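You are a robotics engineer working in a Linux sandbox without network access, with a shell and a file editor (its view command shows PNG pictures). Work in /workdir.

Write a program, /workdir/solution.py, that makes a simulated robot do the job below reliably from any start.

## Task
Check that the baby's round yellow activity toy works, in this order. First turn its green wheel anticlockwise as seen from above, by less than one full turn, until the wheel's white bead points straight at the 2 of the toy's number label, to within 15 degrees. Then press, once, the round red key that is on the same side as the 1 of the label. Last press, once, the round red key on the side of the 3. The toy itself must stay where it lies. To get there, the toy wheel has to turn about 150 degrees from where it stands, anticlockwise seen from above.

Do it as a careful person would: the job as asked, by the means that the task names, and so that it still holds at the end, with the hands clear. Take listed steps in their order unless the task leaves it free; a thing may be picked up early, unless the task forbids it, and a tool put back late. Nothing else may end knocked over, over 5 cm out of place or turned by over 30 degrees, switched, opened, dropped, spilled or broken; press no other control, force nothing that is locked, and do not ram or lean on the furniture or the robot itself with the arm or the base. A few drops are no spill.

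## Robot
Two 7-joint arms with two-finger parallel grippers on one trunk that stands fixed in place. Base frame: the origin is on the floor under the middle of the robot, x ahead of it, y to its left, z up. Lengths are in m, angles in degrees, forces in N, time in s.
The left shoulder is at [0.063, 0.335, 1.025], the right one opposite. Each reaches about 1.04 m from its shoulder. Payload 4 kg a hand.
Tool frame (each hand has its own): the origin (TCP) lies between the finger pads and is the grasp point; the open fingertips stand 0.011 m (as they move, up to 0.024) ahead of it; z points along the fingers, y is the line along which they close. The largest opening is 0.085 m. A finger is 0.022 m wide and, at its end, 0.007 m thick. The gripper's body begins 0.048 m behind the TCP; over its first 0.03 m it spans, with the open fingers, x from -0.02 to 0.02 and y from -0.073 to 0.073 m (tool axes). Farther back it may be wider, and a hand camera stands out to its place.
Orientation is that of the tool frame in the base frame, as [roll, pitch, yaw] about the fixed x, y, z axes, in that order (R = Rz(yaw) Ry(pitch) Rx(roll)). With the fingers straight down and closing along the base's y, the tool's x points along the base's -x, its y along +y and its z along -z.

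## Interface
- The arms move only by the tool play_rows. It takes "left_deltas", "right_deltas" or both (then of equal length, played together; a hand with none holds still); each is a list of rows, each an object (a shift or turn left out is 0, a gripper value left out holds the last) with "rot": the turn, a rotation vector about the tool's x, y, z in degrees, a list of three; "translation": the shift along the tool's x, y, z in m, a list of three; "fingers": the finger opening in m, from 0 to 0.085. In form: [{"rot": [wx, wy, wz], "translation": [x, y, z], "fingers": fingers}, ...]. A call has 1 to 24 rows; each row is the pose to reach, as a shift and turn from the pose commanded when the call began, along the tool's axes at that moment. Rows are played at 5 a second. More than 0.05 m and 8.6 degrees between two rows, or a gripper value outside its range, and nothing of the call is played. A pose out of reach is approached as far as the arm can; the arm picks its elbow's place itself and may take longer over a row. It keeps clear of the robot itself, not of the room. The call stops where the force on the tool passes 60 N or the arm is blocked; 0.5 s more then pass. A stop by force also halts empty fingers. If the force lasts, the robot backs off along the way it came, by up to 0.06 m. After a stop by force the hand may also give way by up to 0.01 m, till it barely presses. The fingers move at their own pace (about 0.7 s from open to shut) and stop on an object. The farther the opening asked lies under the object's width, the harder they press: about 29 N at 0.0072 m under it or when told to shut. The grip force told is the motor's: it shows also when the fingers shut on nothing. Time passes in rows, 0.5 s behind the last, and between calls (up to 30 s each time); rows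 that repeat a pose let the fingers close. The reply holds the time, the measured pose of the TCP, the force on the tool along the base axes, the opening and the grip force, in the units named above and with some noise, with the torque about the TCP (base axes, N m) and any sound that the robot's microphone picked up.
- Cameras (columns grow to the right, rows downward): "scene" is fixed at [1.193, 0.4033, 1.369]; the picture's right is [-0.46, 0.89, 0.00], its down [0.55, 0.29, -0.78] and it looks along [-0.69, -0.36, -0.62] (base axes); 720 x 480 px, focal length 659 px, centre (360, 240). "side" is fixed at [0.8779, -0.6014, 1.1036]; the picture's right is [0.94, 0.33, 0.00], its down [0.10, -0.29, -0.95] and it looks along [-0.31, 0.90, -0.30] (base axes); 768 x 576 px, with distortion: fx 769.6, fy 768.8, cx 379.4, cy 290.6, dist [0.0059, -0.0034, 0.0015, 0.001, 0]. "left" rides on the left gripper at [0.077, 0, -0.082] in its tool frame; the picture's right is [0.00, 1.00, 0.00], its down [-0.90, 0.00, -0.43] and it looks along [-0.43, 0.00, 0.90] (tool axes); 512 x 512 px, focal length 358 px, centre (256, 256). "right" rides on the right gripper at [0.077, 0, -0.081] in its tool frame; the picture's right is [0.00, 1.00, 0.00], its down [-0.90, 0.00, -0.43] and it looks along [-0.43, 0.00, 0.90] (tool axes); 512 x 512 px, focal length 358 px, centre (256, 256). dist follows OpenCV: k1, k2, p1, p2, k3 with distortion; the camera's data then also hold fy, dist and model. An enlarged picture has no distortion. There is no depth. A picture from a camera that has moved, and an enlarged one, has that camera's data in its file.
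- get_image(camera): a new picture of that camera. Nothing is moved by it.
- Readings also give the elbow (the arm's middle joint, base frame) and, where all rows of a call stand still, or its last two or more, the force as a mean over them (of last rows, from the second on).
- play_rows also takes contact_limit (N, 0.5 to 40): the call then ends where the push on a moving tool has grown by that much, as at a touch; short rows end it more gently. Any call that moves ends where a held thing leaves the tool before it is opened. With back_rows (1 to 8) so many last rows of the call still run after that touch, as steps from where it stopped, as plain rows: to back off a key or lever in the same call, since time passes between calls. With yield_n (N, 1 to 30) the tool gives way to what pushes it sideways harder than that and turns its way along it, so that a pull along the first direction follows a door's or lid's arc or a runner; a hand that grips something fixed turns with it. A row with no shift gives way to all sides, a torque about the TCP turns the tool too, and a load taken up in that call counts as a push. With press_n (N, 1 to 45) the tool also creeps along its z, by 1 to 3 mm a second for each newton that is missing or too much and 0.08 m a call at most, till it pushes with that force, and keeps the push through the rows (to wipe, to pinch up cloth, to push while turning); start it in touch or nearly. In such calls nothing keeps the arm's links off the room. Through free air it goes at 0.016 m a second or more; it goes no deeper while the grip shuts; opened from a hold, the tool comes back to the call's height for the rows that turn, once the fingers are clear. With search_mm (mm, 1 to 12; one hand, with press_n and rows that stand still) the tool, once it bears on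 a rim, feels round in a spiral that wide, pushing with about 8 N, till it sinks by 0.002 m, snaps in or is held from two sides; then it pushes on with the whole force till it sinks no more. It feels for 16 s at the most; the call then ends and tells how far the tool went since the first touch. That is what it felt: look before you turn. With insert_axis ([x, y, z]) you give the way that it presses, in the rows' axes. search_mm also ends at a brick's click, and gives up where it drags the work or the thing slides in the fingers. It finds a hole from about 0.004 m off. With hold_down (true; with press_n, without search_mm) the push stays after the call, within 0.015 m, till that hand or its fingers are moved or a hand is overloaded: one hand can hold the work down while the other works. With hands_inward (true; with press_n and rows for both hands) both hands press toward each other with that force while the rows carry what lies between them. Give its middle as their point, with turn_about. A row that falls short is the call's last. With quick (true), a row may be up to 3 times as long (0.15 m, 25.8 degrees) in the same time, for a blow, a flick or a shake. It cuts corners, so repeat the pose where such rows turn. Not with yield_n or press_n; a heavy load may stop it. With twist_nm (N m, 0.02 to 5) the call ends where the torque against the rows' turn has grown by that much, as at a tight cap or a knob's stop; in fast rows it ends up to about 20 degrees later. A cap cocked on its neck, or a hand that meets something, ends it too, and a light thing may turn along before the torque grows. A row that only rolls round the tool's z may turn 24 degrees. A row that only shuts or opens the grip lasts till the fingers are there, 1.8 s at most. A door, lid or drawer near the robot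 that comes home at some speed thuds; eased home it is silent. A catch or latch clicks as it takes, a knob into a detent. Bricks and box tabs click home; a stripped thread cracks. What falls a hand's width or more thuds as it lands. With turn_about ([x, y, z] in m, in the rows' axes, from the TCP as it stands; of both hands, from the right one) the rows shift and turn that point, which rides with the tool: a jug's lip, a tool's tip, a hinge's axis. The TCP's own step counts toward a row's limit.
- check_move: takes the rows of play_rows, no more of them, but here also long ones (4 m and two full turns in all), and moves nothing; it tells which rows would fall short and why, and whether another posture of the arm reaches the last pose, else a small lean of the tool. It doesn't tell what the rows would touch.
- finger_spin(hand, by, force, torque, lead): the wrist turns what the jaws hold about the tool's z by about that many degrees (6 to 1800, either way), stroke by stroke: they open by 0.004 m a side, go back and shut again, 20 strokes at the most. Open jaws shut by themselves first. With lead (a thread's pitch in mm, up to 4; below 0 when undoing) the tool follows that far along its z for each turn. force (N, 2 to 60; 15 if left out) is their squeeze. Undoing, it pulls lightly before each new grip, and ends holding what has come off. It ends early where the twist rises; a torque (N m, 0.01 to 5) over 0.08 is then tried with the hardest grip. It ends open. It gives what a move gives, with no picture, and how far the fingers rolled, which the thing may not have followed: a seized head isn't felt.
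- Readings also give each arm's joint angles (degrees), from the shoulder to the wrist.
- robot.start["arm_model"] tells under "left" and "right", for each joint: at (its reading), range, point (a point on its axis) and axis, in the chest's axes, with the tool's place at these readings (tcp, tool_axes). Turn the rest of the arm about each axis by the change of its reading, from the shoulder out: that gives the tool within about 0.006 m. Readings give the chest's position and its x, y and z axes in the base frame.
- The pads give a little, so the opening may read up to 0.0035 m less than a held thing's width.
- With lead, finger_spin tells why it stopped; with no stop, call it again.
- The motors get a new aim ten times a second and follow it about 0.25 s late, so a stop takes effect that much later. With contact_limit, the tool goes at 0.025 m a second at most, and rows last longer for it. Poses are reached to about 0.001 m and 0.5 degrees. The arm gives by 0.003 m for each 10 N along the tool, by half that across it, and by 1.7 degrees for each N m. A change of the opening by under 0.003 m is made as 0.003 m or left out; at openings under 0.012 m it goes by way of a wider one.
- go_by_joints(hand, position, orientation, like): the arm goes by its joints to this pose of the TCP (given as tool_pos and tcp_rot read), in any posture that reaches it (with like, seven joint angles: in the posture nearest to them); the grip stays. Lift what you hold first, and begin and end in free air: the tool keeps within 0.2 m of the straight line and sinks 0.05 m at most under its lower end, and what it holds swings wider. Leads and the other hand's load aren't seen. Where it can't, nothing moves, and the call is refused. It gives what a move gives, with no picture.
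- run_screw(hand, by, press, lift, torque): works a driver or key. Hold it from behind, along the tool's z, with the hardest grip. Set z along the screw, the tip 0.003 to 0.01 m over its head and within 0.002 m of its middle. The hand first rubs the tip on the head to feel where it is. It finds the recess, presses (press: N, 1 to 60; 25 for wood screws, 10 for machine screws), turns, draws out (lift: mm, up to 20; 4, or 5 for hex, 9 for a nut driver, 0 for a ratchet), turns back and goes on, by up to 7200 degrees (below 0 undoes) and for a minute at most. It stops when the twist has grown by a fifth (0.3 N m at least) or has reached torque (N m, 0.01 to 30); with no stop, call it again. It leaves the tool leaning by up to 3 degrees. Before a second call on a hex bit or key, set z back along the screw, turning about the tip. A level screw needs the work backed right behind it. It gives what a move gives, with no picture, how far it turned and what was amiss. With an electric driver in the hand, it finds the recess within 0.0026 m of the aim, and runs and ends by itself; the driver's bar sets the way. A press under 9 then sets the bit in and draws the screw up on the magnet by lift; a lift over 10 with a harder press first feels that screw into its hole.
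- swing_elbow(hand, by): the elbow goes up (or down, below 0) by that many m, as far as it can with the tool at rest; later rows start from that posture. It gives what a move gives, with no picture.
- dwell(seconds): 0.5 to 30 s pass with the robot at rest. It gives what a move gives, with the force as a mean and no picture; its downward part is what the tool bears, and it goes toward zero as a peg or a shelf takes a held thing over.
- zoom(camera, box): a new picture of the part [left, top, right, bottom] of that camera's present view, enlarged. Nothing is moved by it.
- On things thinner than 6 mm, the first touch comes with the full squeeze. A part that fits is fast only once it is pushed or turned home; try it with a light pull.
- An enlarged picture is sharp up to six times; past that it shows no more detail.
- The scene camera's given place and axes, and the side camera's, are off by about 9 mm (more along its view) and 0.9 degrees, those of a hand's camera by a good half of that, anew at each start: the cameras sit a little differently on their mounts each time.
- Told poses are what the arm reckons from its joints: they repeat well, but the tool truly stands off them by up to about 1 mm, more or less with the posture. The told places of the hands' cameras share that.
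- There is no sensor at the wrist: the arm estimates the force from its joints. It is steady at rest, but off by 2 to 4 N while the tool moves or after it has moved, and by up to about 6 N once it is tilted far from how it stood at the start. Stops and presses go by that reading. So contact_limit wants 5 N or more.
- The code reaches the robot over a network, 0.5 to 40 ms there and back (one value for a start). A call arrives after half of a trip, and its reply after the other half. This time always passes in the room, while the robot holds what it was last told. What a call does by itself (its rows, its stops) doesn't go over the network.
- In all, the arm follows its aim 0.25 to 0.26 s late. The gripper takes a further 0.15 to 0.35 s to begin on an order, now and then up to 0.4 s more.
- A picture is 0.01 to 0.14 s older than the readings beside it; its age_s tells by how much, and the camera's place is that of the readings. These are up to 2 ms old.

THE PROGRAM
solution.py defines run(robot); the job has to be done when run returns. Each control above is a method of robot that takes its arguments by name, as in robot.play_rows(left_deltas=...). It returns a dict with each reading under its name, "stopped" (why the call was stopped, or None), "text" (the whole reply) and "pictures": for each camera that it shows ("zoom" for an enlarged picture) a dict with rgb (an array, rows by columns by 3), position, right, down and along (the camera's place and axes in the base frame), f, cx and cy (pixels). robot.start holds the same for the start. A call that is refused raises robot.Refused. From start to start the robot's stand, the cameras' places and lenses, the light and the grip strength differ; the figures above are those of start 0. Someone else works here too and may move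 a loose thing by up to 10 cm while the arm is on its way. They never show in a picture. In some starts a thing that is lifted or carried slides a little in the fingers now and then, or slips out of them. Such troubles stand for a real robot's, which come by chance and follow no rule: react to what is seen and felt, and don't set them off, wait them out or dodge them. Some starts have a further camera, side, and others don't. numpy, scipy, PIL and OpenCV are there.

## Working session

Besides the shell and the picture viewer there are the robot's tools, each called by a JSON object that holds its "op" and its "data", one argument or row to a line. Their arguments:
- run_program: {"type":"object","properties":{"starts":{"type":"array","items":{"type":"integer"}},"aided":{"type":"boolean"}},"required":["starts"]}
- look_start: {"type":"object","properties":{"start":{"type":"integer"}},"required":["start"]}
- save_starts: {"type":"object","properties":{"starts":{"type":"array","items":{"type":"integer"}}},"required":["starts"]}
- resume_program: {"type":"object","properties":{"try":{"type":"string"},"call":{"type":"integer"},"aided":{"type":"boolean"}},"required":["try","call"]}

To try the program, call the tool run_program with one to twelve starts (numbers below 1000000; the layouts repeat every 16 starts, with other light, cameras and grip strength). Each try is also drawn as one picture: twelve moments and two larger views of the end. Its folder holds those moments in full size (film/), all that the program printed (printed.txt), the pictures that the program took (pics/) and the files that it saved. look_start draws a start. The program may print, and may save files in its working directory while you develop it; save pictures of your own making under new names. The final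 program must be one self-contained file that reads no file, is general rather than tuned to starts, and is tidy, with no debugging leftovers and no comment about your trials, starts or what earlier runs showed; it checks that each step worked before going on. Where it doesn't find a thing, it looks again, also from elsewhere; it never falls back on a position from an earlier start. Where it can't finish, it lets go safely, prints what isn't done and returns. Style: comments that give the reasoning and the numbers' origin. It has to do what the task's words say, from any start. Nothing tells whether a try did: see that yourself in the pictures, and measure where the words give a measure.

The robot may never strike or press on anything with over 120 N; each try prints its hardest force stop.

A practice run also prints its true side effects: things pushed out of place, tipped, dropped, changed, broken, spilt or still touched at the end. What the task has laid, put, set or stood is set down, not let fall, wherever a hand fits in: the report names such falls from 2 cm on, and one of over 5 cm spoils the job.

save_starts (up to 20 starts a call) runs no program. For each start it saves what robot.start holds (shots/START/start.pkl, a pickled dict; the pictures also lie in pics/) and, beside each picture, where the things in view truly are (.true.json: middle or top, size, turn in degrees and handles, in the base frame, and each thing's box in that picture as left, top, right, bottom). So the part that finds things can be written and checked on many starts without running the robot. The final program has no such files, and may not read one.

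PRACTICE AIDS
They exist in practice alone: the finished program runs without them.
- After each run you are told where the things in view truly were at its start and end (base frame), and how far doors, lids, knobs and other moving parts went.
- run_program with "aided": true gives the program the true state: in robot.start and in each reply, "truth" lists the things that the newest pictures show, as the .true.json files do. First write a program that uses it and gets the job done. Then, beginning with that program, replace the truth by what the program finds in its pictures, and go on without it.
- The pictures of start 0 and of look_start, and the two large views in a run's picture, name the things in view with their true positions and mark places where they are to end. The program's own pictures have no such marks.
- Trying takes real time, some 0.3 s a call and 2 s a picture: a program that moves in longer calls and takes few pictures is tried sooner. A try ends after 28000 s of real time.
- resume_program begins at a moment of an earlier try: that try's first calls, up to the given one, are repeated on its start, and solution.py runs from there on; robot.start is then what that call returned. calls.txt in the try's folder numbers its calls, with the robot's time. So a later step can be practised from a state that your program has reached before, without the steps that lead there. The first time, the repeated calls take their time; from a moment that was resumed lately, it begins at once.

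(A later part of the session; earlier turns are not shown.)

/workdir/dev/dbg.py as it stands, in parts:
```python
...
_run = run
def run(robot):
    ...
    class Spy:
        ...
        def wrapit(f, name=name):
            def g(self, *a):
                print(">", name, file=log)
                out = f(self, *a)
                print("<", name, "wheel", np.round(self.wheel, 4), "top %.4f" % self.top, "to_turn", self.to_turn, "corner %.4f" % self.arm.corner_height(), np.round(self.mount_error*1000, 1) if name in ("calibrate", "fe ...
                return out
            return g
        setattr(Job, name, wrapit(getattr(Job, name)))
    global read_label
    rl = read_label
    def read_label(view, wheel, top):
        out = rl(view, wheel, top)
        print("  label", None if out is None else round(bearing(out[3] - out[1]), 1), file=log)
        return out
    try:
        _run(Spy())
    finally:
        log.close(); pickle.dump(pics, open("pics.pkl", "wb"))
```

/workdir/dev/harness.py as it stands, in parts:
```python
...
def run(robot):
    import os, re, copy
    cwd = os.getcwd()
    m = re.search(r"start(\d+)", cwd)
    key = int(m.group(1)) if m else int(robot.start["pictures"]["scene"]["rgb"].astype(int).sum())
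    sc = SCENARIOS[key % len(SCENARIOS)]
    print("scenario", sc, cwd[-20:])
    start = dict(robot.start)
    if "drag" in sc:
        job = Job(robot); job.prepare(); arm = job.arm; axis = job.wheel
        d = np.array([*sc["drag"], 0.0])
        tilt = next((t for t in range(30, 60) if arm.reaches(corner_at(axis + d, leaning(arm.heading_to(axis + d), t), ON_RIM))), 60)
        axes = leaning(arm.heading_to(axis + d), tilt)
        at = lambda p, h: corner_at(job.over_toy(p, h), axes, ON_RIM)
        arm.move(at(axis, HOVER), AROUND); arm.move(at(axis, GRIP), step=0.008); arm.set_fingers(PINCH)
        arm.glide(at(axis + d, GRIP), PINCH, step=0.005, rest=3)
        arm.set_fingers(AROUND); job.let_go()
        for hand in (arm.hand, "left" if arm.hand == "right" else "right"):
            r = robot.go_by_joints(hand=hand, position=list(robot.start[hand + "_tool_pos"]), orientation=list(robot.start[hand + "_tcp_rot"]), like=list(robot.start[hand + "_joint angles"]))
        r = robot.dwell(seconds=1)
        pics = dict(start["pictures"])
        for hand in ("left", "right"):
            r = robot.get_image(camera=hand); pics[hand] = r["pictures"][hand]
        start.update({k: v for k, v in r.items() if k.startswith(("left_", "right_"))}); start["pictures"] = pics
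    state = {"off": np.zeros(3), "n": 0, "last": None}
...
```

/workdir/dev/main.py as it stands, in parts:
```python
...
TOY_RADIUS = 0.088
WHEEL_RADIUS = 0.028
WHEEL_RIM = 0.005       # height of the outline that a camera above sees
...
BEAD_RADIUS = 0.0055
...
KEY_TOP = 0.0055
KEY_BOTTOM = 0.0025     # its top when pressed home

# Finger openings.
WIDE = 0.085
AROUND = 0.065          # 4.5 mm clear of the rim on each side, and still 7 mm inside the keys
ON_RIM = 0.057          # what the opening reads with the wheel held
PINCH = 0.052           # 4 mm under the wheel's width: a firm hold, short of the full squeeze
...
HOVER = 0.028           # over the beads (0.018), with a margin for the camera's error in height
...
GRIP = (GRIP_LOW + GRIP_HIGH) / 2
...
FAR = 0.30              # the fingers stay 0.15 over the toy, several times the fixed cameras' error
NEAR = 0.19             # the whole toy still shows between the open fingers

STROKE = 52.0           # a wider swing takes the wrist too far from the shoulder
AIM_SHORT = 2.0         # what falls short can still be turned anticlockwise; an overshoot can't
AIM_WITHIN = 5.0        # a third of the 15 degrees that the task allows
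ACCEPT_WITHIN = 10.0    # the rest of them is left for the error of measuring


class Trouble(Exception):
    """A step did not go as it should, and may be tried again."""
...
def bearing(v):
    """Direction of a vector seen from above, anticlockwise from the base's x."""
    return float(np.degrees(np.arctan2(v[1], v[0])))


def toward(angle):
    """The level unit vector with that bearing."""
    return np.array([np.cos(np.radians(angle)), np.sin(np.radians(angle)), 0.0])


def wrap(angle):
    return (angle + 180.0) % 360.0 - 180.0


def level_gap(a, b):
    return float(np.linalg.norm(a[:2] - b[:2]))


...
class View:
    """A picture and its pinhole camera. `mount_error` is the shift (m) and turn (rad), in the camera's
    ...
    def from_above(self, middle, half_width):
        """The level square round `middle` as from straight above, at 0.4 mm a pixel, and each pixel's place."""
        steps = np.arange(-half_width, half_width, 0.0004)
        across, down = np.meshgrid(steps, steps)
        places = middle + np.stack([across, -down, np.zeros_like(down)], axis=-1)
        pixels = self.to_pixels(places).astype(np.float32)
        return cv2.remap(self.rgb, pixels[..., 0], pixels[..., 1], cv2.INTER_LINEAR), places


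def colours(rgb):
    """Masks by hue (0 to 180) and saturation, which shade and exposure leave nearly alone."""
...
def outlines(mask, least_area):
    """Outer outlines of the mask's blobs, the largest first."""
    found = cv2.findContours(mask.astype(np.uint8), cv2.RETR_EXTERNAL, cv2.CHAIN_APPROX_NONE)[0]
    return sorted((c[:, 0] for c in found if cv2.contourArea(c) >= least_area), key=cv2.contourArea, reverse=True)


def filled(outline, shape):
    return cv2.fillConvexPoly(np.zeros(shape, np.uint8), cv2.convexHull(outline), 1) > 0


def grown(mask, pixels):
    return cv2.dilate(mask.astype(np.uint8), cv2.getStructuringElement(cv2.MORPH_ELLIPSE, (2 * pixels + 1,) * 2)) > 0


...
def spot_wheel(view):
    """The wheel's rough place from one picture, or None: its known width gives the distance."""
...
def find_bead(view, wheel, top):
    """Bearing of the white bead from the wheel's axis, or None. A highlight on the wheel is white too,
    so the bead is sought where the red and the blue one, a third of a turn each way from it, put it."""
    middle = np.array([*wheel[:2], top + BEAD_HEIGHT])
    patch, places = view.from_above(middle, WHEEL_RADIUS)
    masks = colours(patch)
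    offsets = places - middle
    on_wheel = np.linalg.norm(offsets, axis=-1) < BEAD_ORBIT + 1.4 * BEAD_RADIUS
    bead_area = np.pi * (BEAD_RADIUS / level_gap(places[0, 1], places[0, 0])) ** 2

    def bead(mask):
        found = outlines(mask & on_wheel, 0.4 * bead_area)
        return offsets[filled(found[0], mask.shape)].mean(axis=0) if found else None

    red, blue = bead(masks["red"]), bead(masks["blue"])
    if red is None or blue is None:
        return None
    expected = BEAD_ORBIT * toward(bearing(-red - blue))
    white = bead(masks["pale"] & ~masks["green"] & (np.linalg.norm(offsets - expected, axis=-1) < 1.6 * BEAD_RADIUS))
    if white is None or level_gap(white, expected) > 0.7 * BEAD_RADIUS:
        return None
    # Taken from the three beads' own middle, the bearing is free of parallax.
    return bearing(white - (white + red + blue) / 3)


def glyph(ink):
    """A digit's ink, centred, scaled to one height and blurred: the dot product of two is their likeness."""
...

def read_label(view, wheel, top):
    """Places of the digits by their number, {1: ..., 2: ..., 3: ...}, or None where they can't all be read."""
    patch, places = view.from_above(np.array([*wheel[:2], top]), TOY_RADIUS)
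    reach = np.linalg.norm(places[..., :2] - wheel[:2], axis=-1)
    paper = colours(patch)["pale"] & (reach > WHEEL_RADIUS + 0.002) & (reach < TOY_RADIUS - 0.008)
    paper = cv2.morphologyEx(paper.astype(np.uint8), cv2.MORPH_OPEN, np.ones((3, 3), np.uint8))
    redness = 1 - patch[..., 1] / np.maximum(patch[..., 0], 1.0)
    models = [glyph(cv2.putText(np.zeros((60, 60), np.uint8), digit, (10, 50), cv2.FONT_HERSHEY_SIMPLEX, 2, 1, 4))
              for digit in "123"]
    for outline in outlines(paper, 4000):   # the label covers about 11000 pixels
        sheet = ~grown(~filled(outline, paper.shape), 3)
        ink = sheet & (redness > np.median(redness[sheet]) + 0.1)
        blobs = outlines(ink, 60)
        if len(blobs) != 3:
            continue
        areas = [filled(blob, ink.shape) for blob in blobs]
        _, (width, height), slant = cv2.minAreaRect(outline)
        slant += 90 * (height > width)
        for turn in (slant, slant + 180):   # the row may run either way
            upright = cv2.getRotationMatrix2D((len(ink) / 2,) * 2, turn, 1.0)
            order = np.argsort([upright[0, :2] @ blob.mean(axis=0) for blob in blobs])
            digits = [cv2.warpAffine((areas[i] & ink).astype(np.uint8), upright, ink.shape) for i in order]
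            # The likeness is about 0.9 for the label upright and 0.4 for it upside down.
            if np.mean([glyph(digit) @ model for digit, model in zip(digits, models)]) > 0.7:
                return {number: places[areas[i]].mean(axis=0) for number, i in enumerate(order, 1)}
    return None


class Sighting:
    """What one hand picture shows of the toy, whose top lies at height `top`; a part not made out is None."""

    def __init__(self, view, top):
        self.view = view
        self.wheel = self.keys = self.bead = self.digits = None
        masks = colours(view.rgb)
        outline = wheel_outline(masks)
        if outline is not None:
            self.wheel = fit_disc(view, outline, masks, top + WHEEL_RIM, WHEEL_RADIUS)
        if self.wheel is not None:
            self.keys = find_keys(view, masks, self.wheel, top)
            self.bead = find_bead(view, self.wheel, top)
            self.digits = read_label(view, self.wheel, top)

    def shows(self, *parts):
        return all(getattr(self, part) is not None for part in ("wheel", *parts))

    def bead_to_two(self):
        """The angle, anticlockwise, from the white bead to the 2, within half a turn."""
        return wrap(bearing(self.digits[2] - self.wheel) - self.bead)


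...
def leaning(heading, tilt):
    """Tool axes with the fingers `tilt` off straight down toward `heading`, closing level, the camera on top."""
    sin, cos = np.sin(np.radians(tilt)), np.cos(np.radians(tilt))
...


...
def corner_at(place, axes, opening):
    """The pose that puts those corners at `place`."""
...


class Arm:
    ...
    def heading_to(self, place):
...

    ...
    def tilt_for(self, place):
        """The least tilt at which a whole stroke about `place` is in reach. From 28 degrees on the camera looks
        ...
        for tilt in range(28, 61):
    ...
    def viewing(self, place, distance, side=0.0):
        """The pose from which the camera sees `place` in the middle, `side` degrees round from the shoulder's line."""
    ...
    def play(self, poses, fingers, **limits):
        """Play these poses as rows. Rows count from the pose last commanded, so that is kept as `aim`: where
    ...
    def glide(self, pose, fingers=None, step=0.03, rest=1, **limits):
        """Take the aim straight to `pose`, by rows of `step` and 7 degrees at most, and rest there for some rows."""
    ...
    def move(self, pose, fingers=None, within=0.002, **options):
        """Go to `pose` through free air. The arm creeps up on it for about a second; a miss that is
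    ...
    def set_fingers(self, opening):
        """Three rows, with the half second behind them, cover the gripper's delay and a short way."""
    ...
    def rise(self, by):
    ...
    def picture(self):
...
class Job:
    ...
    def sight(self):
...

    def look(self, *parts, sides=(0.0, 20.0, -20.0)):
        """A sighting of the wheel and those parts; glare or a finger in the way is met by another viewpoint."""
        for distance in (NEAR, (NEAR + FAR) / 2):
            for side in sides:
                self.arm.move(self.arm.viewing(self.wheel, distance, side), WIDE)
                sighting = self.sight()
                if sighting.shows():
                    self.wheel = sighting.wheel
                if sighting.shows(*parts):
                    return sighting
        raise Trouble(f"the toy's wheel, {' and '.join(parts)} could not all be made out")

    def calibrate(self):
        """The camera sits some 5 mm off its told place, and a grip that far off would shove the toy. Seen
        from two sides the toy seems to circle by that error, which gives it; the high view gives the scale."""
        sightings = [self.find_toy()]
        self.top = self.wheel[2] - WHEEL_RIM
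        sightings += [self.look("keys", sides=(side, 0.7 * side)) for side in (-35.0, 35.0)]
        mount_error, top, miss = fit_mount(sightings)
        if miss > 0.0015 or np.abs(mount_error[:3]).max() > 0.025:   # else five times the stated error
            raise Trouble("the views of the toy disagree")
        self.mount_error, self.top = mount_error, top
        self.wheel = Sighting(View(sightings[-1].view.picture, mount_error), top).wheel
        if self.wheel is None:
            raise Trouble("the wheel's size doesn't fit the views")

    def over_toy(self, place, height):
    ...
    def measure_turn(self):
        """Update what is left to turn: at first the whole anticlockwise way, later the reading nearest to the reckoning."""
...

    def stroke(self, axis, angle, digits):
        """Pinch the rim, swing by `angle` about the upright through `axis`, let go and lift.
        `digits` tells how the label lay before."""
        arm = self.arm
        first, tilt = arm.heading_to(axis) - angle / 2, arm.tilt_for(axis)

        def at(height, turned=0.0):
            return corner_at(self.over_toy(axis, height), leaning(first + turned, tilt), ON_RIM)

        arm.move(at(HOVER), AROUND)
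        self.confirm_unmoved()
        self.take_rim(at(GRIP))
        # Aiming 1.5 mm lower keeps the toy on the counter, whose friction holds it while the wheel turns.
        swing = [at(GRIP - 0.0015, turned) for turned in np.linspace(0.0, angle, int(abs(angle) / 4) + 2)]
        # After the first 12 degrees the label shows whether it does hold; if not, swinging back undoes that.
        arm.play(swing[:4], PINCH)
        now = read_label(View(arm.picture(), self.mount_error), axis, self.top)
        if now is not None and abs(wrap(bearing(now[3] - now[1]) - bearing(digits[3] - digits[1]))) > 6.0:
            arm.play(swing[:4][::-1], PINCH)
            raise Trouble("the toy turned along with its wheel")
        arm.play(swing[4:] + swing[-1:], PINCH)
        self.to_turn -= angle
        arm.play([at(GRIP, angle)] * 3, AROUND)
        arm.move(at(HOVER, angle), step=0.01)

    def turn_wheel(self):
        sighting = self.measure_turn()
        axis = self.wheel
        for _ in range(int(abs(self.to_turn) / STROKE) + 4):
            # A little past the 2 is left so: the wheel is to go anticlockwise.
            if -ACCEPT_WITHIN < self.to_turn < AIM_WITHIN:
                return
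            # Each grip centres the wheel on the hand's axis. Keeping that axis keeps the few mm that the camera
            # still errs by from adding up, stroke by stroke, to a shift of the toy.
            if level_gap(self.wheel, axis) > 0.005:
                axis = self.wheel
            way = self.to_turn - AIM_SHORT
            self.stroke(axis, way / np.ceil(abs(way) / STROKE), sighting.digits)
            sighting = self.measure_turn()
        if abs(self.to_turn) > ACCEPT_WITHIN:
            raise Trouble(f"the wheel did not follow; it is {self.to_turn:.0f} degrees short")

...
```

View /workdir/runs/012_start24/film.png

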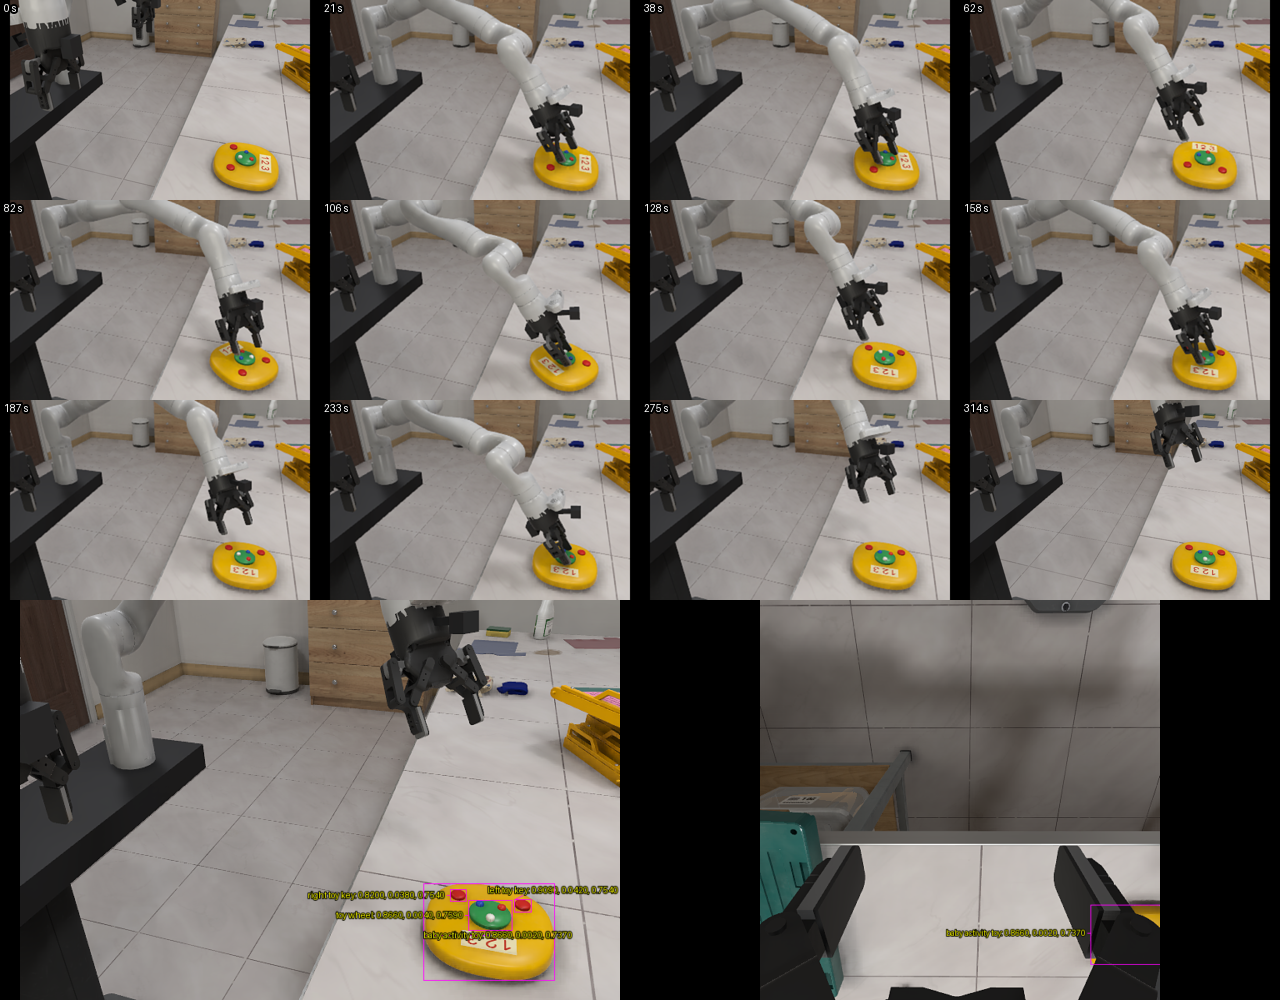

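```bash
cd /workdir && python3 - <<'E'
import pickle,cv2,numpy as np,re
ims=[]
for st in (24,25,27,29,31,26):
    P=pickle.load(open(f'runs/012_start{st}/pics.pkl','rb'))
    L=open(f'runs/012_start{st}/log.txt').read().split('\n')
    i=[k for k,l in enumerate(L) if l.startswith('< take_rim')][0]
    n=int(re.search(r'pic (\d+)',L[i+2]).group(1))
    ims.append(cv2.resize(cv2.cvtColor(P[n]['rgb'],cv2.COLOR_RGB2BGR),(420,420)))
cv2.imwrite('dev/grip_views.png',np.vstack([np.hstack(ims[:3]),np.hstack(ims[3:])]))
E
grep -c "> take_rim" runs/012_*/log.txt; python3 dev/strokes.py 012; grep -h "< take_rim" runs/012_start2[6-9]/log.txt runs/012_start3*/log.txt | awk '{for(i=1;i<=NF;i++){if($i=="top")t=$(i+1); if($i=="corner")c=$(i+1)}; printf "%.1f ", (c-t)*1000}'
```

```text
runs/012_start24/log.txt:9
runs/012_start25/log.txt:5
runs/012_start26/log.txt:3
runs/012_start27/log.txt:3
runs/012_start28/log.txt:3
runs/012_start29/log.txt:3
runs/012_start30/log.txt:3
runs/012_start31/log.txt:3
012_start24 
012_start25 
012_start26 
012_start27 
012_start28 
012_start29 
012_start30 
012_start31 
1.7 1.8 2.2 1.9 1.8 1.9 2.1 2.1 2.4 1.3 2.0 2.1 2.1 2.2 2.1 2.2 2.3 2.0 
```

View /workdir/dev/grip_views.png

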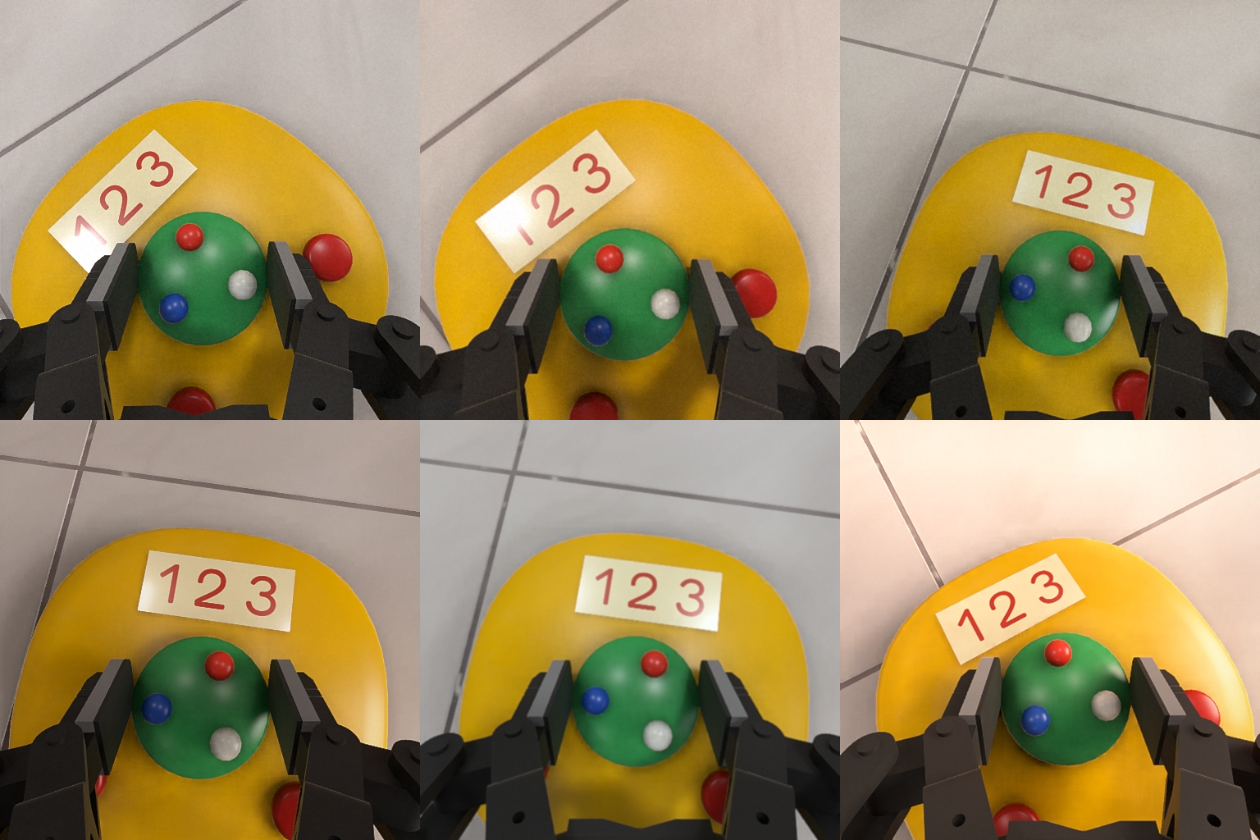

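```bash
cd /workdir && grep -n -E "pic|label|^> |^< meas" runs/012_start24/log.txt | cut -c1-110 | tail -64 | paste - - | cut -c1-150 | head -40; python3 - <<'E'
import pickle,cv2,numpy as np,re
P=pickle.load(open('runs/012_start24/pics.pkl','rb'))
print(len(P))
ims=[cv2.resize(cv2.cvtColor(p['rgb'],cv2.COLOR_RGB2BGR),(420,420)) for p in P[-6:]]
cv2.imwrite('dev/late24.png',np.vstack([np.hstack(ims[:3]),np.hstack(ims[3:])]))
E
```

```text
273:  pic 52 left []	274:  label 178.2
275:< measure_turn wheel [0.8639 0.0044 0.7575] top 0.7525 to_turn 90.87913630586206 corner 0.8191 	276:> stroke
278:  pic 53 left []	279:  label None
280:> take_rim	285:  pic 54 left []
286:  label None	291:> measure_turn
293:  pic 55 left []	294:  label None
296:  pic 56 left []	297:  label None
299:  pic 57 left []	300:  label None
302:  pic 58 left []	303:  label None
305:  pic 59 left []	306:  label -177.2
307:< measure_turn wheel [0.8644 0.0048 0.7575] top 0.7525 to_turn 44.91871828756132 corner 0.8730 	308:> stroke
310:  pic 60 left []	311:  label None
312:> take_rim	317:  pic 61 left []
318:  label None	323:> measure_turn
325:  pic 62 left []	326:  label None
328:  pic 63 left []	329:  label None
331:  pic 64 left []	332:  label None
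334:  pic 65 left []	335:  label None
337:  pic 66 left []	338:  label None
340:  pic 67 left []	341:  label None
344:> calibrate	345:  pic 68 scene []
347:  pic 69 left []	348:  label -171.2
350:  pic 70 left []	351:  label -179.4
353:  pic 71 left []	354:  label None
355:  label None	358:  pic 72 left []
359:  label None	370:> measure_turn
372:  pic 73 left []	373:  label None
375:  pic 74 left []	376:  label None
378:  pic 75 left []	379:  label None
381:  pic 76 left []	382:  label None
384:  pic 77 left []	385:  label None
387:  pic 78 left []	388:  label None
79
```

View /workdir/dev/late24.png

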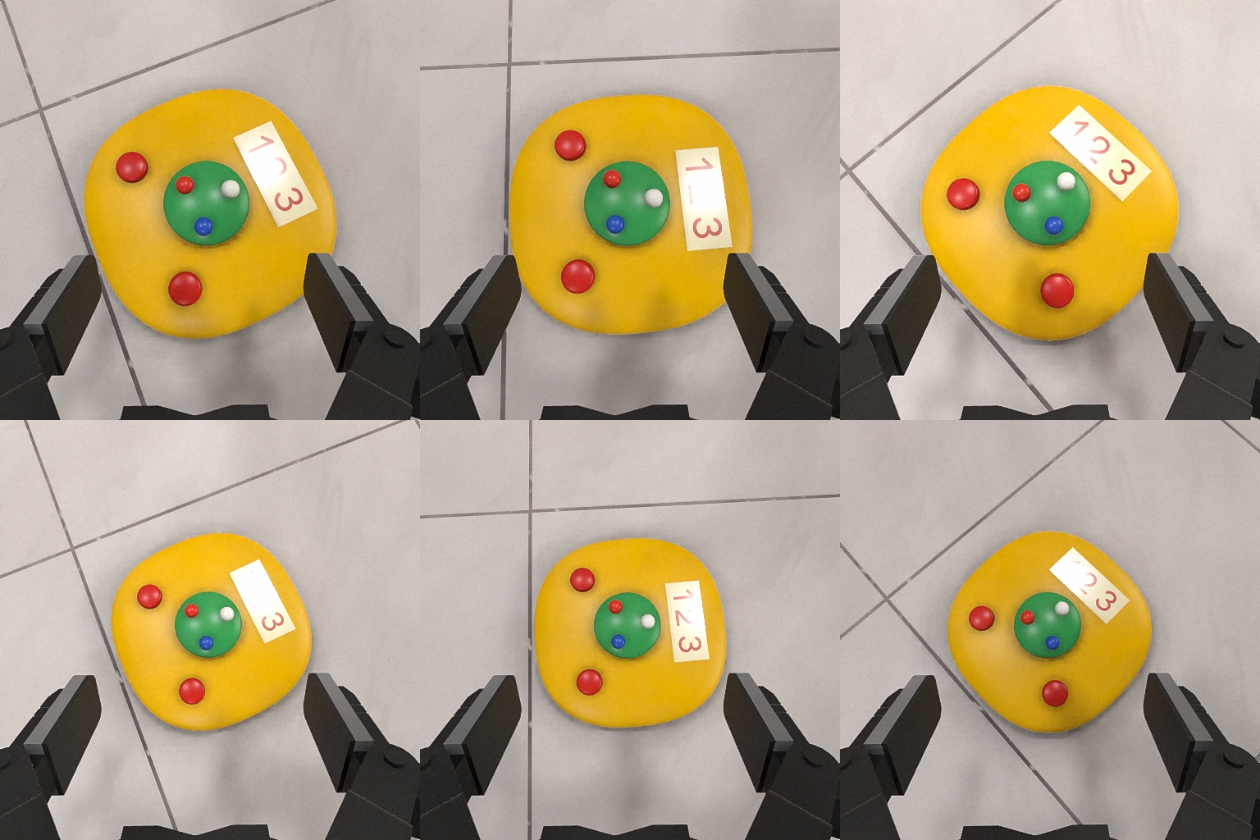

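```bash
cd /workdir && cat > dev/t3.py <<'E'
# paper outline sizes, slants and per-digit likeness over all logged hand pictures
import sys,glob,pickle,re,numpy as np,cv2
sys.path.insert(0,'dev')
from main import *
models = [glyph(cv2.putText(np.zeros((60, 60), np.uint8), digit, (10, 50), cv2.FONT_HERSHEY_SIMPLEX, 2, 1, 4)) for digit in "123"]
rows=[]
for d in sorted(glob.glob('runs/007_*')+glob.glob('runs/012_*')):
    P=pickle.load(open(d+'/pics.pkl','rb'))
    for n,p in enumerate(P):
        if p['rgb'].shape[0]!=p['rgb'].shape[1]: continue
        v=View(p); w=spot_wheel(v)
        if w is None: continue
        top=w[2]-WHEEL_RIM; wheel=w
        patch, places = v.from_above(np.array([*wheel[:2], top]), TOY_RADIUS)
        reach = np.linalg.norm(places[..., :2] - wheel[:2], axis=-1)
        paper = colours(patch)["pale"] & (reach > WHEEL_RADIUS + 0.002) & (reach < TOY_RADIUS - 0.008)
        paper = cv2.morphologyEx(paper.astype(np.uint8), cv2.MORPH_OPEN, np.ones((3, 3), np.uint8))
        redness = 1 - patch[..., 1] / np.maximum(patch[..., 0], 1.0)
        for o in outlines(paper,4000):
            _,(a,b),sl=cv2.minAreaRect(o); sl+=90*(b>a)
            sheet = ~grown(~filled(o, paper.shape), 3)
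            ink = sheet & (redness > np.median(redness[sheet]) + 0.1)
            blobs = outlines(ink, 60); like=[np.nan]*3; other=np.nan
            if len(blobs)==3:
                areas=[filled(b_,ink.shape) for b_ in blobs]; c=[]
                for turn in (sl,sl+180):
                    up=cv2.getRotationMatrix2D((len(ink)/2,)*2,turn,1.0)
                    order=np.argsort([up[0,:2]@b_.mean(axis=0) for b_ in blobs])
                    c.append([glyph(cv2.warpAffine((areas[i]&ink).astype(np.uint8),up,ink.shape))@m for i,m in zip(order,models)])
                c.sort(key=sum); like=c[1]; other=min(c[0])
            rows.append((d[5:],n,max(a,b)*.4,min(a,b)*.4,cv2.contourArea(o)/a/b,sl,*like,other))
A=np.array([r[2:] for r in rows])
np.set_printoptions(precision=2,suppress=True,linewidth=150)
print(len(A)); print(np.nanpercentile(A,[0,1,5,25,50,75,95,99,100],axis=0))
for r in rows:
    if abs(r[2]-np.median(A[:,0]))>5 or abs(r[3]-np.median(A[:,1]))>3 or r[4]<.9 or min(r[6:9])<.75: print(r[0],r[1],np.array(r[2:]))
E
python3 dev/t3.py | head -70
```

```text
398
[[ 35.94  15.81   0.08   4.07   0.14   0.08  -0.05  -0.07]
 [ 53.62  20.18   0.13   8.1    0.54   0.12   0.11  -0.  ]
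 [ 67.32  28.8    0.37  44.25   0.77   0.5    0.86   0.19]
 [ 69.26  29.59   0.96  89.52   0.94   0.93   0.87   0.21]
 [ 69.66  29.9    0.97  90.     0.94   0.94   0.87   0.22]
 [ 70.4   30.4    0.98  91.91   0.95   0.94   0.88   0.22]
 [123.59  48.55   0.99 177.35   0.96   0.95   0.89   0.24]
 [157.05 100.57   1.   177.71   0.97   0.95   0.89   0.34]
 [160.   104.09   1.   180.     0.99   0.96   0.89   0.54]]
007_start15 6 [97.66 36.15  0.62 84.03   nan   nan   nan   nan]
007_start15 8 [96.07 35.32  0.63 84.73   nan   nan   nan   nan]
007_start15 10 [96.44 34.8   0.64 85.56   nan   nan   nan   nan]
007_start16 2 [67.81 15.81  0.67 14.04   nan   nan   nan   nan]
007_start16 6 [95.29 34.89  0.64 85.17   nan   nan   nan   nan]
007_start16 6 [85.78 35.15  0.27 48.69   nan   nan   nan   nan]
007_start16 8 [96.5  35.05  0.62 86.69   nan   nan   nan   nan]
007_start16 8 [86.28 35.57  0.26 48.48   nan   nan   nan   nan]
007_start16 10 [98.76 35.23  0.62 88.24   nan   nan   nan   nan]
007_start16 13 [67.44 22.39  0.65 21.45   nan   nan   nan   nan]
007_start19 6 [103.7   35.78   0.59  84.67    nan    nan    nan    nan]
007_start19 8 [104.66  35.98   0.59  85.18    nan    nan    nan    nan]
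007_start19 10 [105.04  36.     0.59  85.22    nan    nan    nan    nan]
007_start22 6 [97.   34.58  0.63 86.08   nan   nan   nan   nan]
007_start22 8 [97.89 35.22  0.62 85.84   nan   nan   nan   nan]
007_start22 10 [100.68  37.91   0.58  85.17    nan    nan    nan    nan]
007_start22 13 [55.17 20.74  0.71  7.13   nan   nan   nan   nan]
012_start24 6 [94.39 31.64  0.7  87.93   nan   nan   nan   nan]
012_start24 7 [69.31 36.98  0.66 78.96   nan   nan   nan   nan]
012_start24 7 [159.86  95.23   0.08 125.54    nan    nan    nan    nan]
012_start24 8 [69.46 30.13  0.97 42.51  0.6   0.95  0.87  0.35]
012_start24 9 [68.95 33.15  0.48 43.75   nan   nan   nan   nan]
012_start24 10 [156.03  92.68   0.18 126.19   0.55   0.51   0.69   0.28]
012_start24 10 [35.94 27.6   0.7  31.76   nan   nan   nan   nan]
012_start24 11 [ 69.68  30.32   0.96 175.91   0.95   0.94   0.6    0.16]
012_start24 12 [ 59.48  29.57   0.77 176.34   0.95   0.93  -0.05   0.22]
012_start24 13 [157.05  94.4    0.22 126.44   0.54   0.54   0.58   0.54]
012_start24 15 [ 68.9   29.17   0.73 130.47   0.92   0.94   0.86   0.2 ]
012_start24 16 [150.9   93.41   0.26 124.31    nan    nan    nan    nan]
012_start24 18 [51.12 29.62  0.7  84.62   nan   nan   nan   nan]
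012_start24 19 [157.33  93.88   0.2  125.31   0.44   0.54   0.28   0.29]
012_start24 21 [68.83 29.5   0.54 39.81   nan   nan   nan   nan]
012_start24 22 [137.47  45.77   0.16  81.55    nan    nan    nan    nan]
012_start24 22 [50.01 29.4   0.66 30.26   nan   nan   nan   nan]
012_start24 23 [ 69.71  30.66   0.97 177.14   0.89   0.13   0.86   0.03]
012_start24 27 [ 69.85  30.78   0.96 177.14   0.87   0.2    0.89   0.24]
012_start24 32 [ 69.09  30.38   0.96 176.82   0.96   0.16   0.88   0.24]
012_start24 33 [ 74.58  30.12   0.69 177.35   0.99   0.94   0.07  -0.04]
012_start24 34 [ 69.19  30.32   0.97 177.34   0.91   0.13   0.87   0.03]
012_start24 36 [ 69.2   30.2    0.97 177.06   0.77   0.49   0.86   0.23]
012_start24 37 [97.92 38.    0.56  4.55   nan   nan   nan   nan]
012_start24 38 [156.7   94.91   0.13 122.09    nan    nan    nan    nan]
012_start24 38 [ 60.86  32.71   0.7  176.82    nan    nan    nan    nan]
012_start24 39 [ 69.43  30.59   0.96 177.27   0.84   0.09   0.88  -0.07]
012_start24 41 [ 69.73  30.44   0.97 177.27   0.67   0.52   0.88   0.22]
012_start24 48 [ 69.36  30.29   0.97 177.46   0.95   0.2    0.89   0.22]
012_start24 49 [ 74.13  30.06   0.68 177.27   0.97   0.94   0.11   0.08]
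012_start24 50 [ 69.16  30.33   0.97 177.27   0.87   0.11   0.88  -0.01]
012_start24 52 [ 69.55  30.33   0.97 177.31   0.71   0.5    0.87   0.19]
012_start24 53 [98.02 38.27  0.58  4.83   nan   nan   nan   nan]
012_start24 54 [156.95  96.29   0.18 122.71    nan    nan    nan    nan]
012_start24 54 [ 58.82  32.82   0.68 176.99    nan    nan    nan    nan]
012_start24 55 [ 69.09  30.39   0.96 177.4    0.81   0.14   0.88   0.03]
012_start24 57 [ 69.53  30.35   0.97 177.4    0.7    0.51   0.88   0.21]
012_start24 59 [ 69.65  30.73   0.96 177.27   0.86   0.41   0.87   0.23]
012_start24 60 [96.46 37.06  0.6   4.07   nan   nan   nan   nan]
012_start24 61 [156.32  95.11   0.15 120.74    nan    nan    nan    nan]
012_start24 61 [ 59.6   30.4    0.74 180.      nan    nan    nan    nan]
012_start24 62 [ 69.29  30.33   0.97 177.27   0.91   0.13   0.87   0.02]
012_start24 64 [ 69.64  30.44   0.97 177.4    0.67   0.5    0.86   0.21]
```

```bash
cd /workdir && python3 - <<'E'
s=open('dev/main.py').read()
def rep(a,b):
    global s
    assert s.count(a)==1,(s.count(a),a)
    s=s.replace(a,b)
rep('''KEY_BOTTOM = 0.0025     # its top when pressed home
''','''KEY_BOTTOM = 0.0025     # its top when pressed home
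LABEL_SIZE = (0.030, 0.070)
''')
rep('''NEAR = 0.19             # the whole toy still shows between the open fingers
''','''NEAR = 0.19             # the whole toy still shows between the open fingers
ASIDE = 0.25            # it still does with the camera 0.07 to one side

GRAIN = 0.0004          # size of a pixel in a picture redrawn as from above; about the camera's own from NEAR
''')
rep('''as from straight above, at 0.4 mm a pixel, and each pixel's place."""
        steps = np.arange(-half_width, half_width, 0.0004)''','''as from straight above, and each pixel's place."""
        steps = np.arange(-half_width, half_width, GRAIN)''')
rep("(BEAD_RADIUS / level_gap(places[0, 1], places[0, 0])) ** 2","(BEAD_RADIUS / GRAIN) ** 2")
a=s.index("def read_label("); b=s.index("class Sighting:")
s=s[:a]+'''class Label:
    """The number label in one picture. `slant` is the bearing of its long side, within half a turn, and shows
    even in glare; `digits` maps 1, 2 and 3 to their places. Either is None where it can't be made out."""

    def __init__(self, view, wheel, top):
        self.slant = self.digits = None
        patch, places = view.from_above(np.array([*wheel[:2], top]), TOY_RADIUS)
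        masks, brightness = colours(patch), patch.max(axis=-1)
        if not masks["yellow"].any():
            return
        reach = np.linalg.norm(places[..., :2] - wheel[:2], axis=-1)
        paper = masks["pale"] & (reach > WHEEL_RADIUS + 0.002) & (reach < TOY_RADIUS - 0.008)
        paper &= brightness > 0.7 * np.median(brightness[masks["yellow"]])   # grey fingers are pale too, but darker
        paper = cv2.morphologyEx(paper.astype(np.uint8), cv2.MORPH_OPEN, np.ones((3, 3), np.uint8))
        for outline in outlines(paper, 0.5 * np.prod(LABEL_SIZE) / GRAIN ** 2):
            _, (width, height), slant = cv2.minAreaRect(outline)
            if np.allclose(np.sort([width, height]) * GRAIN, LABEL_SIZE, rtol=0.15):
                self.slant = -(slant + 90 * (height > width))   # OpenCV counts clockwise
                self.digits = self.read(patch, places, sheet=~grown(~filled(outline, paper.shape), 3))

    def read(self, patch, places, sheet):
        redness = 1 - patch[..., 1] / np.maximum(patch[..., 0], 1.0)
        ink = sheet & (redness > np.median(redness[sheet]) + 0.1)
        blobs = [filled(outline, ink.shape) for outline in outlines(ink, 60)]
        if len(blobs) != 3:
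            return None
        models = [glyph(cv2.putText(np.zeros((60, 60), np.uint8), digit, (10, 50), cv2.FONT_HERSHEY_SIMPLEX, 2, 1, 4))
                  for digit in "123"]
        for way in (self.slant, self.slant + 180):   # the row may run either way
            blobs.sort(key=lambda blob: places[blob].mean(axis=0) @ toward(way))
            upright = cv2.getRotationMatrix2D((len(ink) / 2,) * 2, -way, 1.0)
            digits = [cv2.warpAffine((blob & ink).astype(np.uint8), upright, ink.shape) for blob in blobs]
            # The likeness is about 0.9 for a whole digit, 0.6 for one partly lost in glare and less upside down.
            if all(glyph(digit) @ model > 0.75 for digit, model in zip(digits, models)):
                return {number: places[blob].mean(axis=0) for number, blob in enumerate(blobs, 1)}
        return None


'''+s[b:]
rep('''        self.wheel = self.keys = self.bead = self.digits = None
''','''        self.wheel = self.keys = self.bead = self.digits = self.slant = None
''')
rep('''            self.digits = read_label(view, self.wheel, top)
''','''            label = Label(view, self.wheel, top)
            self.digits, self.slant = label.digits, label.slant
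''')
a=s.index("    def look(self"); b=s.index("    def calibrate(self):")
s=s[:a]+'''    def look(self, *parts, side=0.0):
        """A sighting of the wheel and those parts. A lamp's glare can blank the label; that spot is about as
        wide as the label and follows the camera, so further looks are taken from well aside."""
        for distance, back, left in ((NEAR, 0.0, 0.0), (ASIDE, 0.04, 0.07), (ASIDE, 0.04, -0.07), (ASIDE, 0.09, 0.0)):
            position, axes = self.arm.viewing(self.wheel, distance, side)
            heading = self.arm.heading_to(self.wheel)
            self.arm.move((position - back * toward(heading) + left * toward(heading + 90), axes), WIDE)
            sighting = self.sight()
            if sighting.shows():
                self.wheel = sighting.wheel
            if sighting.shows(*parts):
                return sighting
        raise Trouble(f"these could not all be made out: {', '.join(('wheel', *parts))}")

'''+s[b:]
rep('''self.look("keys", sides=(side, 0.7 * side))''','''self.look("keys", side=side)''')
rep('''    def stroke(self, axis, angle, digits):
        """Pinch the rim, swing by `angle` about the upright through `axis`, let go and lift.
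        `digits` tells how the label lay before."""''','''    def stroke(self, axis, angle, slant):
        """Pinch the rim, swing by `angle` about the upright through `axis`, let go and lift.
        `slant` is how the label lay before."""''')
rep('''        now = read_label(View(arm.picture(), self.mount_error), axis, self.top)
        if now is not None and abs(wrap(bearing(now[3] - now[1]) - bearing(digits[3] - digits[1]))) > 6.0:
''','''        label = Label(View(arm.picture(), self.mount_error), axis, self.top)
        if label.slant is not None and wrap(2 * (label.slant - slant)) / 2 * np.sign(angle) > 6.0:
''')
rep("sighting.digits)\n            sighting = self.measure_turn()","sighting.slant)\n            sighting = self.measure_turn()")
open('dev/main.py','w').write(s)
d=open('dev/dbg.py').read()
a=d.index("    global read_label"); b=d.index("    try:\n        _run(Spy())")
d=d[:a]+'''    init = Label.__init__
    def spy_init(self, *a):
        init(self, *a)
        print("  label", self.slant and round(self.slant % 180, 1), self.digits is not None, file=log)
    Label.__init__ = spy_init
'''+d[b:]
open('dev/dbg.py','w').write(d)
E
cat > dev/t4.py <<'E'
import sys,glob,pickle,re,numpy as np,cv2
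sys.path.insert(0,'dev')
from main import *
for d in sorted(sum([glob.glob(f'runs/{a}_*') for a in sys.argv[1:]],[])):
    P=pickle.load(open(d+'/pics.pkl','rb'))
    L=open(d+'/log.txt').read().split('\n')
    mount=np.zeros(6); wheel=None; out=[]
    for i,l in enumerate(L):
        if l.startswith('< '):
            wheel=np.array([float(x) for x in re.search(r'wheel \[(.*?)\]',l).group(1).split()]); top=float(re.search(r'\] top (\S+)',l).group(1))
            m=re.search(r'corner \S+ \[(.*)\]',l)
            if m: mount=np.array([float(x) for x in m.group(1).split()])/1000
        m=re.match(r'  pic (\d+) (left|right)',l)
        if m and wheel is not None:
            lab=Label(View(P[int(m.group(1))],mount),wheel,top)
            kind='G' if L[i-2].startswith('< take') else 'h' if L[i-2].startswith(('> stroke','> feel')) or ' op 0.0 ' in L[i-1] else 'L'
            if kind!='h': out.append(kind+('--' if lab.slant is None else '%.0f'%(lab.slant%180))+('' if lab.digits else '?'))
    print(d[5:],' '.join(out))
E
python3 dev/t4.py 007 012
```

```text
007_start15 L90 L90 L90 L90 L90 L91 L90
007_start16 L90 L88 L87 L86 L86 L87 L86
007_start17 L91 L91 L91 L91 L91 L91 L91
007_start18 L90 L90 L90 L89 L89 L89 L89
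007_start19 L90 L89 L89 L89 L89 L89 L89
007_start20 L89 L89 L89 L88 L87 L87 L87 L87
007_start21 L90 L90 L91 L91 L92 L91 L92 L92
007_start22 L90 L89 L88 L87 L87 L87 L87
012_start24 L90 G101? L137? G--? L4? G--? L50 G--? L96 G--? L140 G--? L3? L3? L3? L3? L2? L3? L2? L3 L3? L3? L3? L3? L3? G3 L2? L3? L3? L3? L3? L2? L3? L3 L3? L3? L2? L3? L3? G3 L2? L3? L3? L3? L3? G3 L2? L2? L3? L2? L3? L2? L2? L2 L3? L2? L2? L3? L2? L2? L3? L2?
012_start25 L90 G90? L90 L91 L90 L90 L90 G91? L90 G91? L90 L91 L91 L90 L91 G91? L91 G91? L91 L91 L91 L91
012_start26 L90 G90 L89 G91 L90 G91 L91 L91 L91 L91
012_start27 L90 G90 L90 G90 L89 G89 L89 L89 L89 L89
012_start28 L90 L--? L--? L--? L90 G90 L89 G89 L88 G88 L87 L87 L87 L87
012_start29 L90 G90 L89 G90 L89 G89 L88 L--? L89 L89
012_start30 L90 G90 L90 G90 L90 G90 L89 L89 L89 L89
012_start31 L90 G90 L91 G91 L91 G92 L92 L92 L92 L91
```

```bash
cd /workdir && python3 - <<'E'
s=open('dev/main.py').read()
def rep(a,b):
    global s
    assert s.count(a)==1,(s.count(a),a)
    s=s.replace(a,b)
rep('''def level_gap(a, b):''','''def line_angle(a, b):
    """The angle between two lines with these bearings, 0 to 90."""
    return abs(wrap(2 * (a - b))) / 2


def level_gap(a, b):''')
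rep("wrap(2 * (label.slant - slant)) / 2 * np.sign(angle) > 6.0","line_angle(label.slant, slant) > TOY_SLACK")
rep('''ACCEPT_WITHIN = 10.0    # the rest of them is left for the error of measuring
''','''ACCEPT_WITHIN = 10.0    # the rest of them is left for the error of measuring
TOY_SLACK = 6.0         # a grip nudges the toy by up to 3 degrees; more means that it turns with the wheel
''')
rep('''            way = self.to_turn - AIM_SHORT
            self.stroke(axis, way / np.ceil(abs(way) / STROKE), sighting.slant)
            sighting = self.measure_turn()
''','''            way, slant = self.to_turn - AIM_SHORT, sighting.slant
            self.stroke(axis, way / np.ceil(abs(way) / STROKE), slant)
            sighting = self.measure_turn()
            if line_angle(sighting.slant, slant) > TOY_SLACK:
                raise Trouble(f"the toy has turned by {line_angle(sighting.slant, slant):.0f} degrees")
''')
rep('''            raise Trouble("the toy turned along with its wheel")''','''            raise Trouble("the toy began to turn along with its wheel")''')
open('dev/main.py','w').write(s)
h=open('dev/harness.py').read()
h=h.replace('''    if "drag" in sc:
        job''','''    if "drag" in sc or "spin" in sc:
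        job''')
h=h.replace('''d = np.array([*sc["drag"], 0.0])''','''d = np.array([*sc.get("drag", (0, 0)), 0.0])
        for a in sc.get("spin", ()):
            at = lambda h, t: corner_at(job.over_toy(axis, h), leaning(arm.heading_to(axis) - a / 2 + t, arm.tilt_for(axis)), ON_RIM)
            arm.move(at(HOVER, 0), AROUND); arm.glide(at(-0.002, 0), step=0.008, rest=3); arm.set_fingers(PINCH)
            arm.play([at(-0.002, t) for t in [*np.linspace(0, a, 14), a]], PINCH); arm.set_fingers(AROUND); arm.rise(HOVER)''')
h=h.replace('''        arm.move(at(axis, HOVER), AROUND); arm.move(at(axis, GRIP), step=0.008); arm.set_fingers(PINCH)
        arm.glide(at(axis + d, GRIP), PINCH, step=0.005, rest=3)
''','''        if "drag" in sc:
            arm.move(at(axis, HOVER), AROUND); arm.move(at(axis, GRIP), step=0.008); arm.set_fingers(PINCH)
            arm.glide(at(axis + d, GRIP), PINCH, step=0.005, rest=3)
''')
h=h.replace("sc = SCENARIOS[key % len(SCENARIOS)]","sc = SCENARIOS.get(key, {})")
open('dev/harness.py','w').write(h)
E
cat > dev/sc.py <<'E'

SCENARIOS = {24: {"spin": (-47, -47)}, 25: {"top": -0.002}, 26: {"top": -0.002}, 27: {"top": 0.003},
             28: {"jump": (16, 0.0, 0.06)}, 29: {"spin": (45, 45)}}
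E
cat dev/main.py dev/dbg.py dev/sc.py dev/harness.py > solution.py; python3 -c "import ast;ast.parse(open('solution.py').read())"
```

```text
(no output)
```

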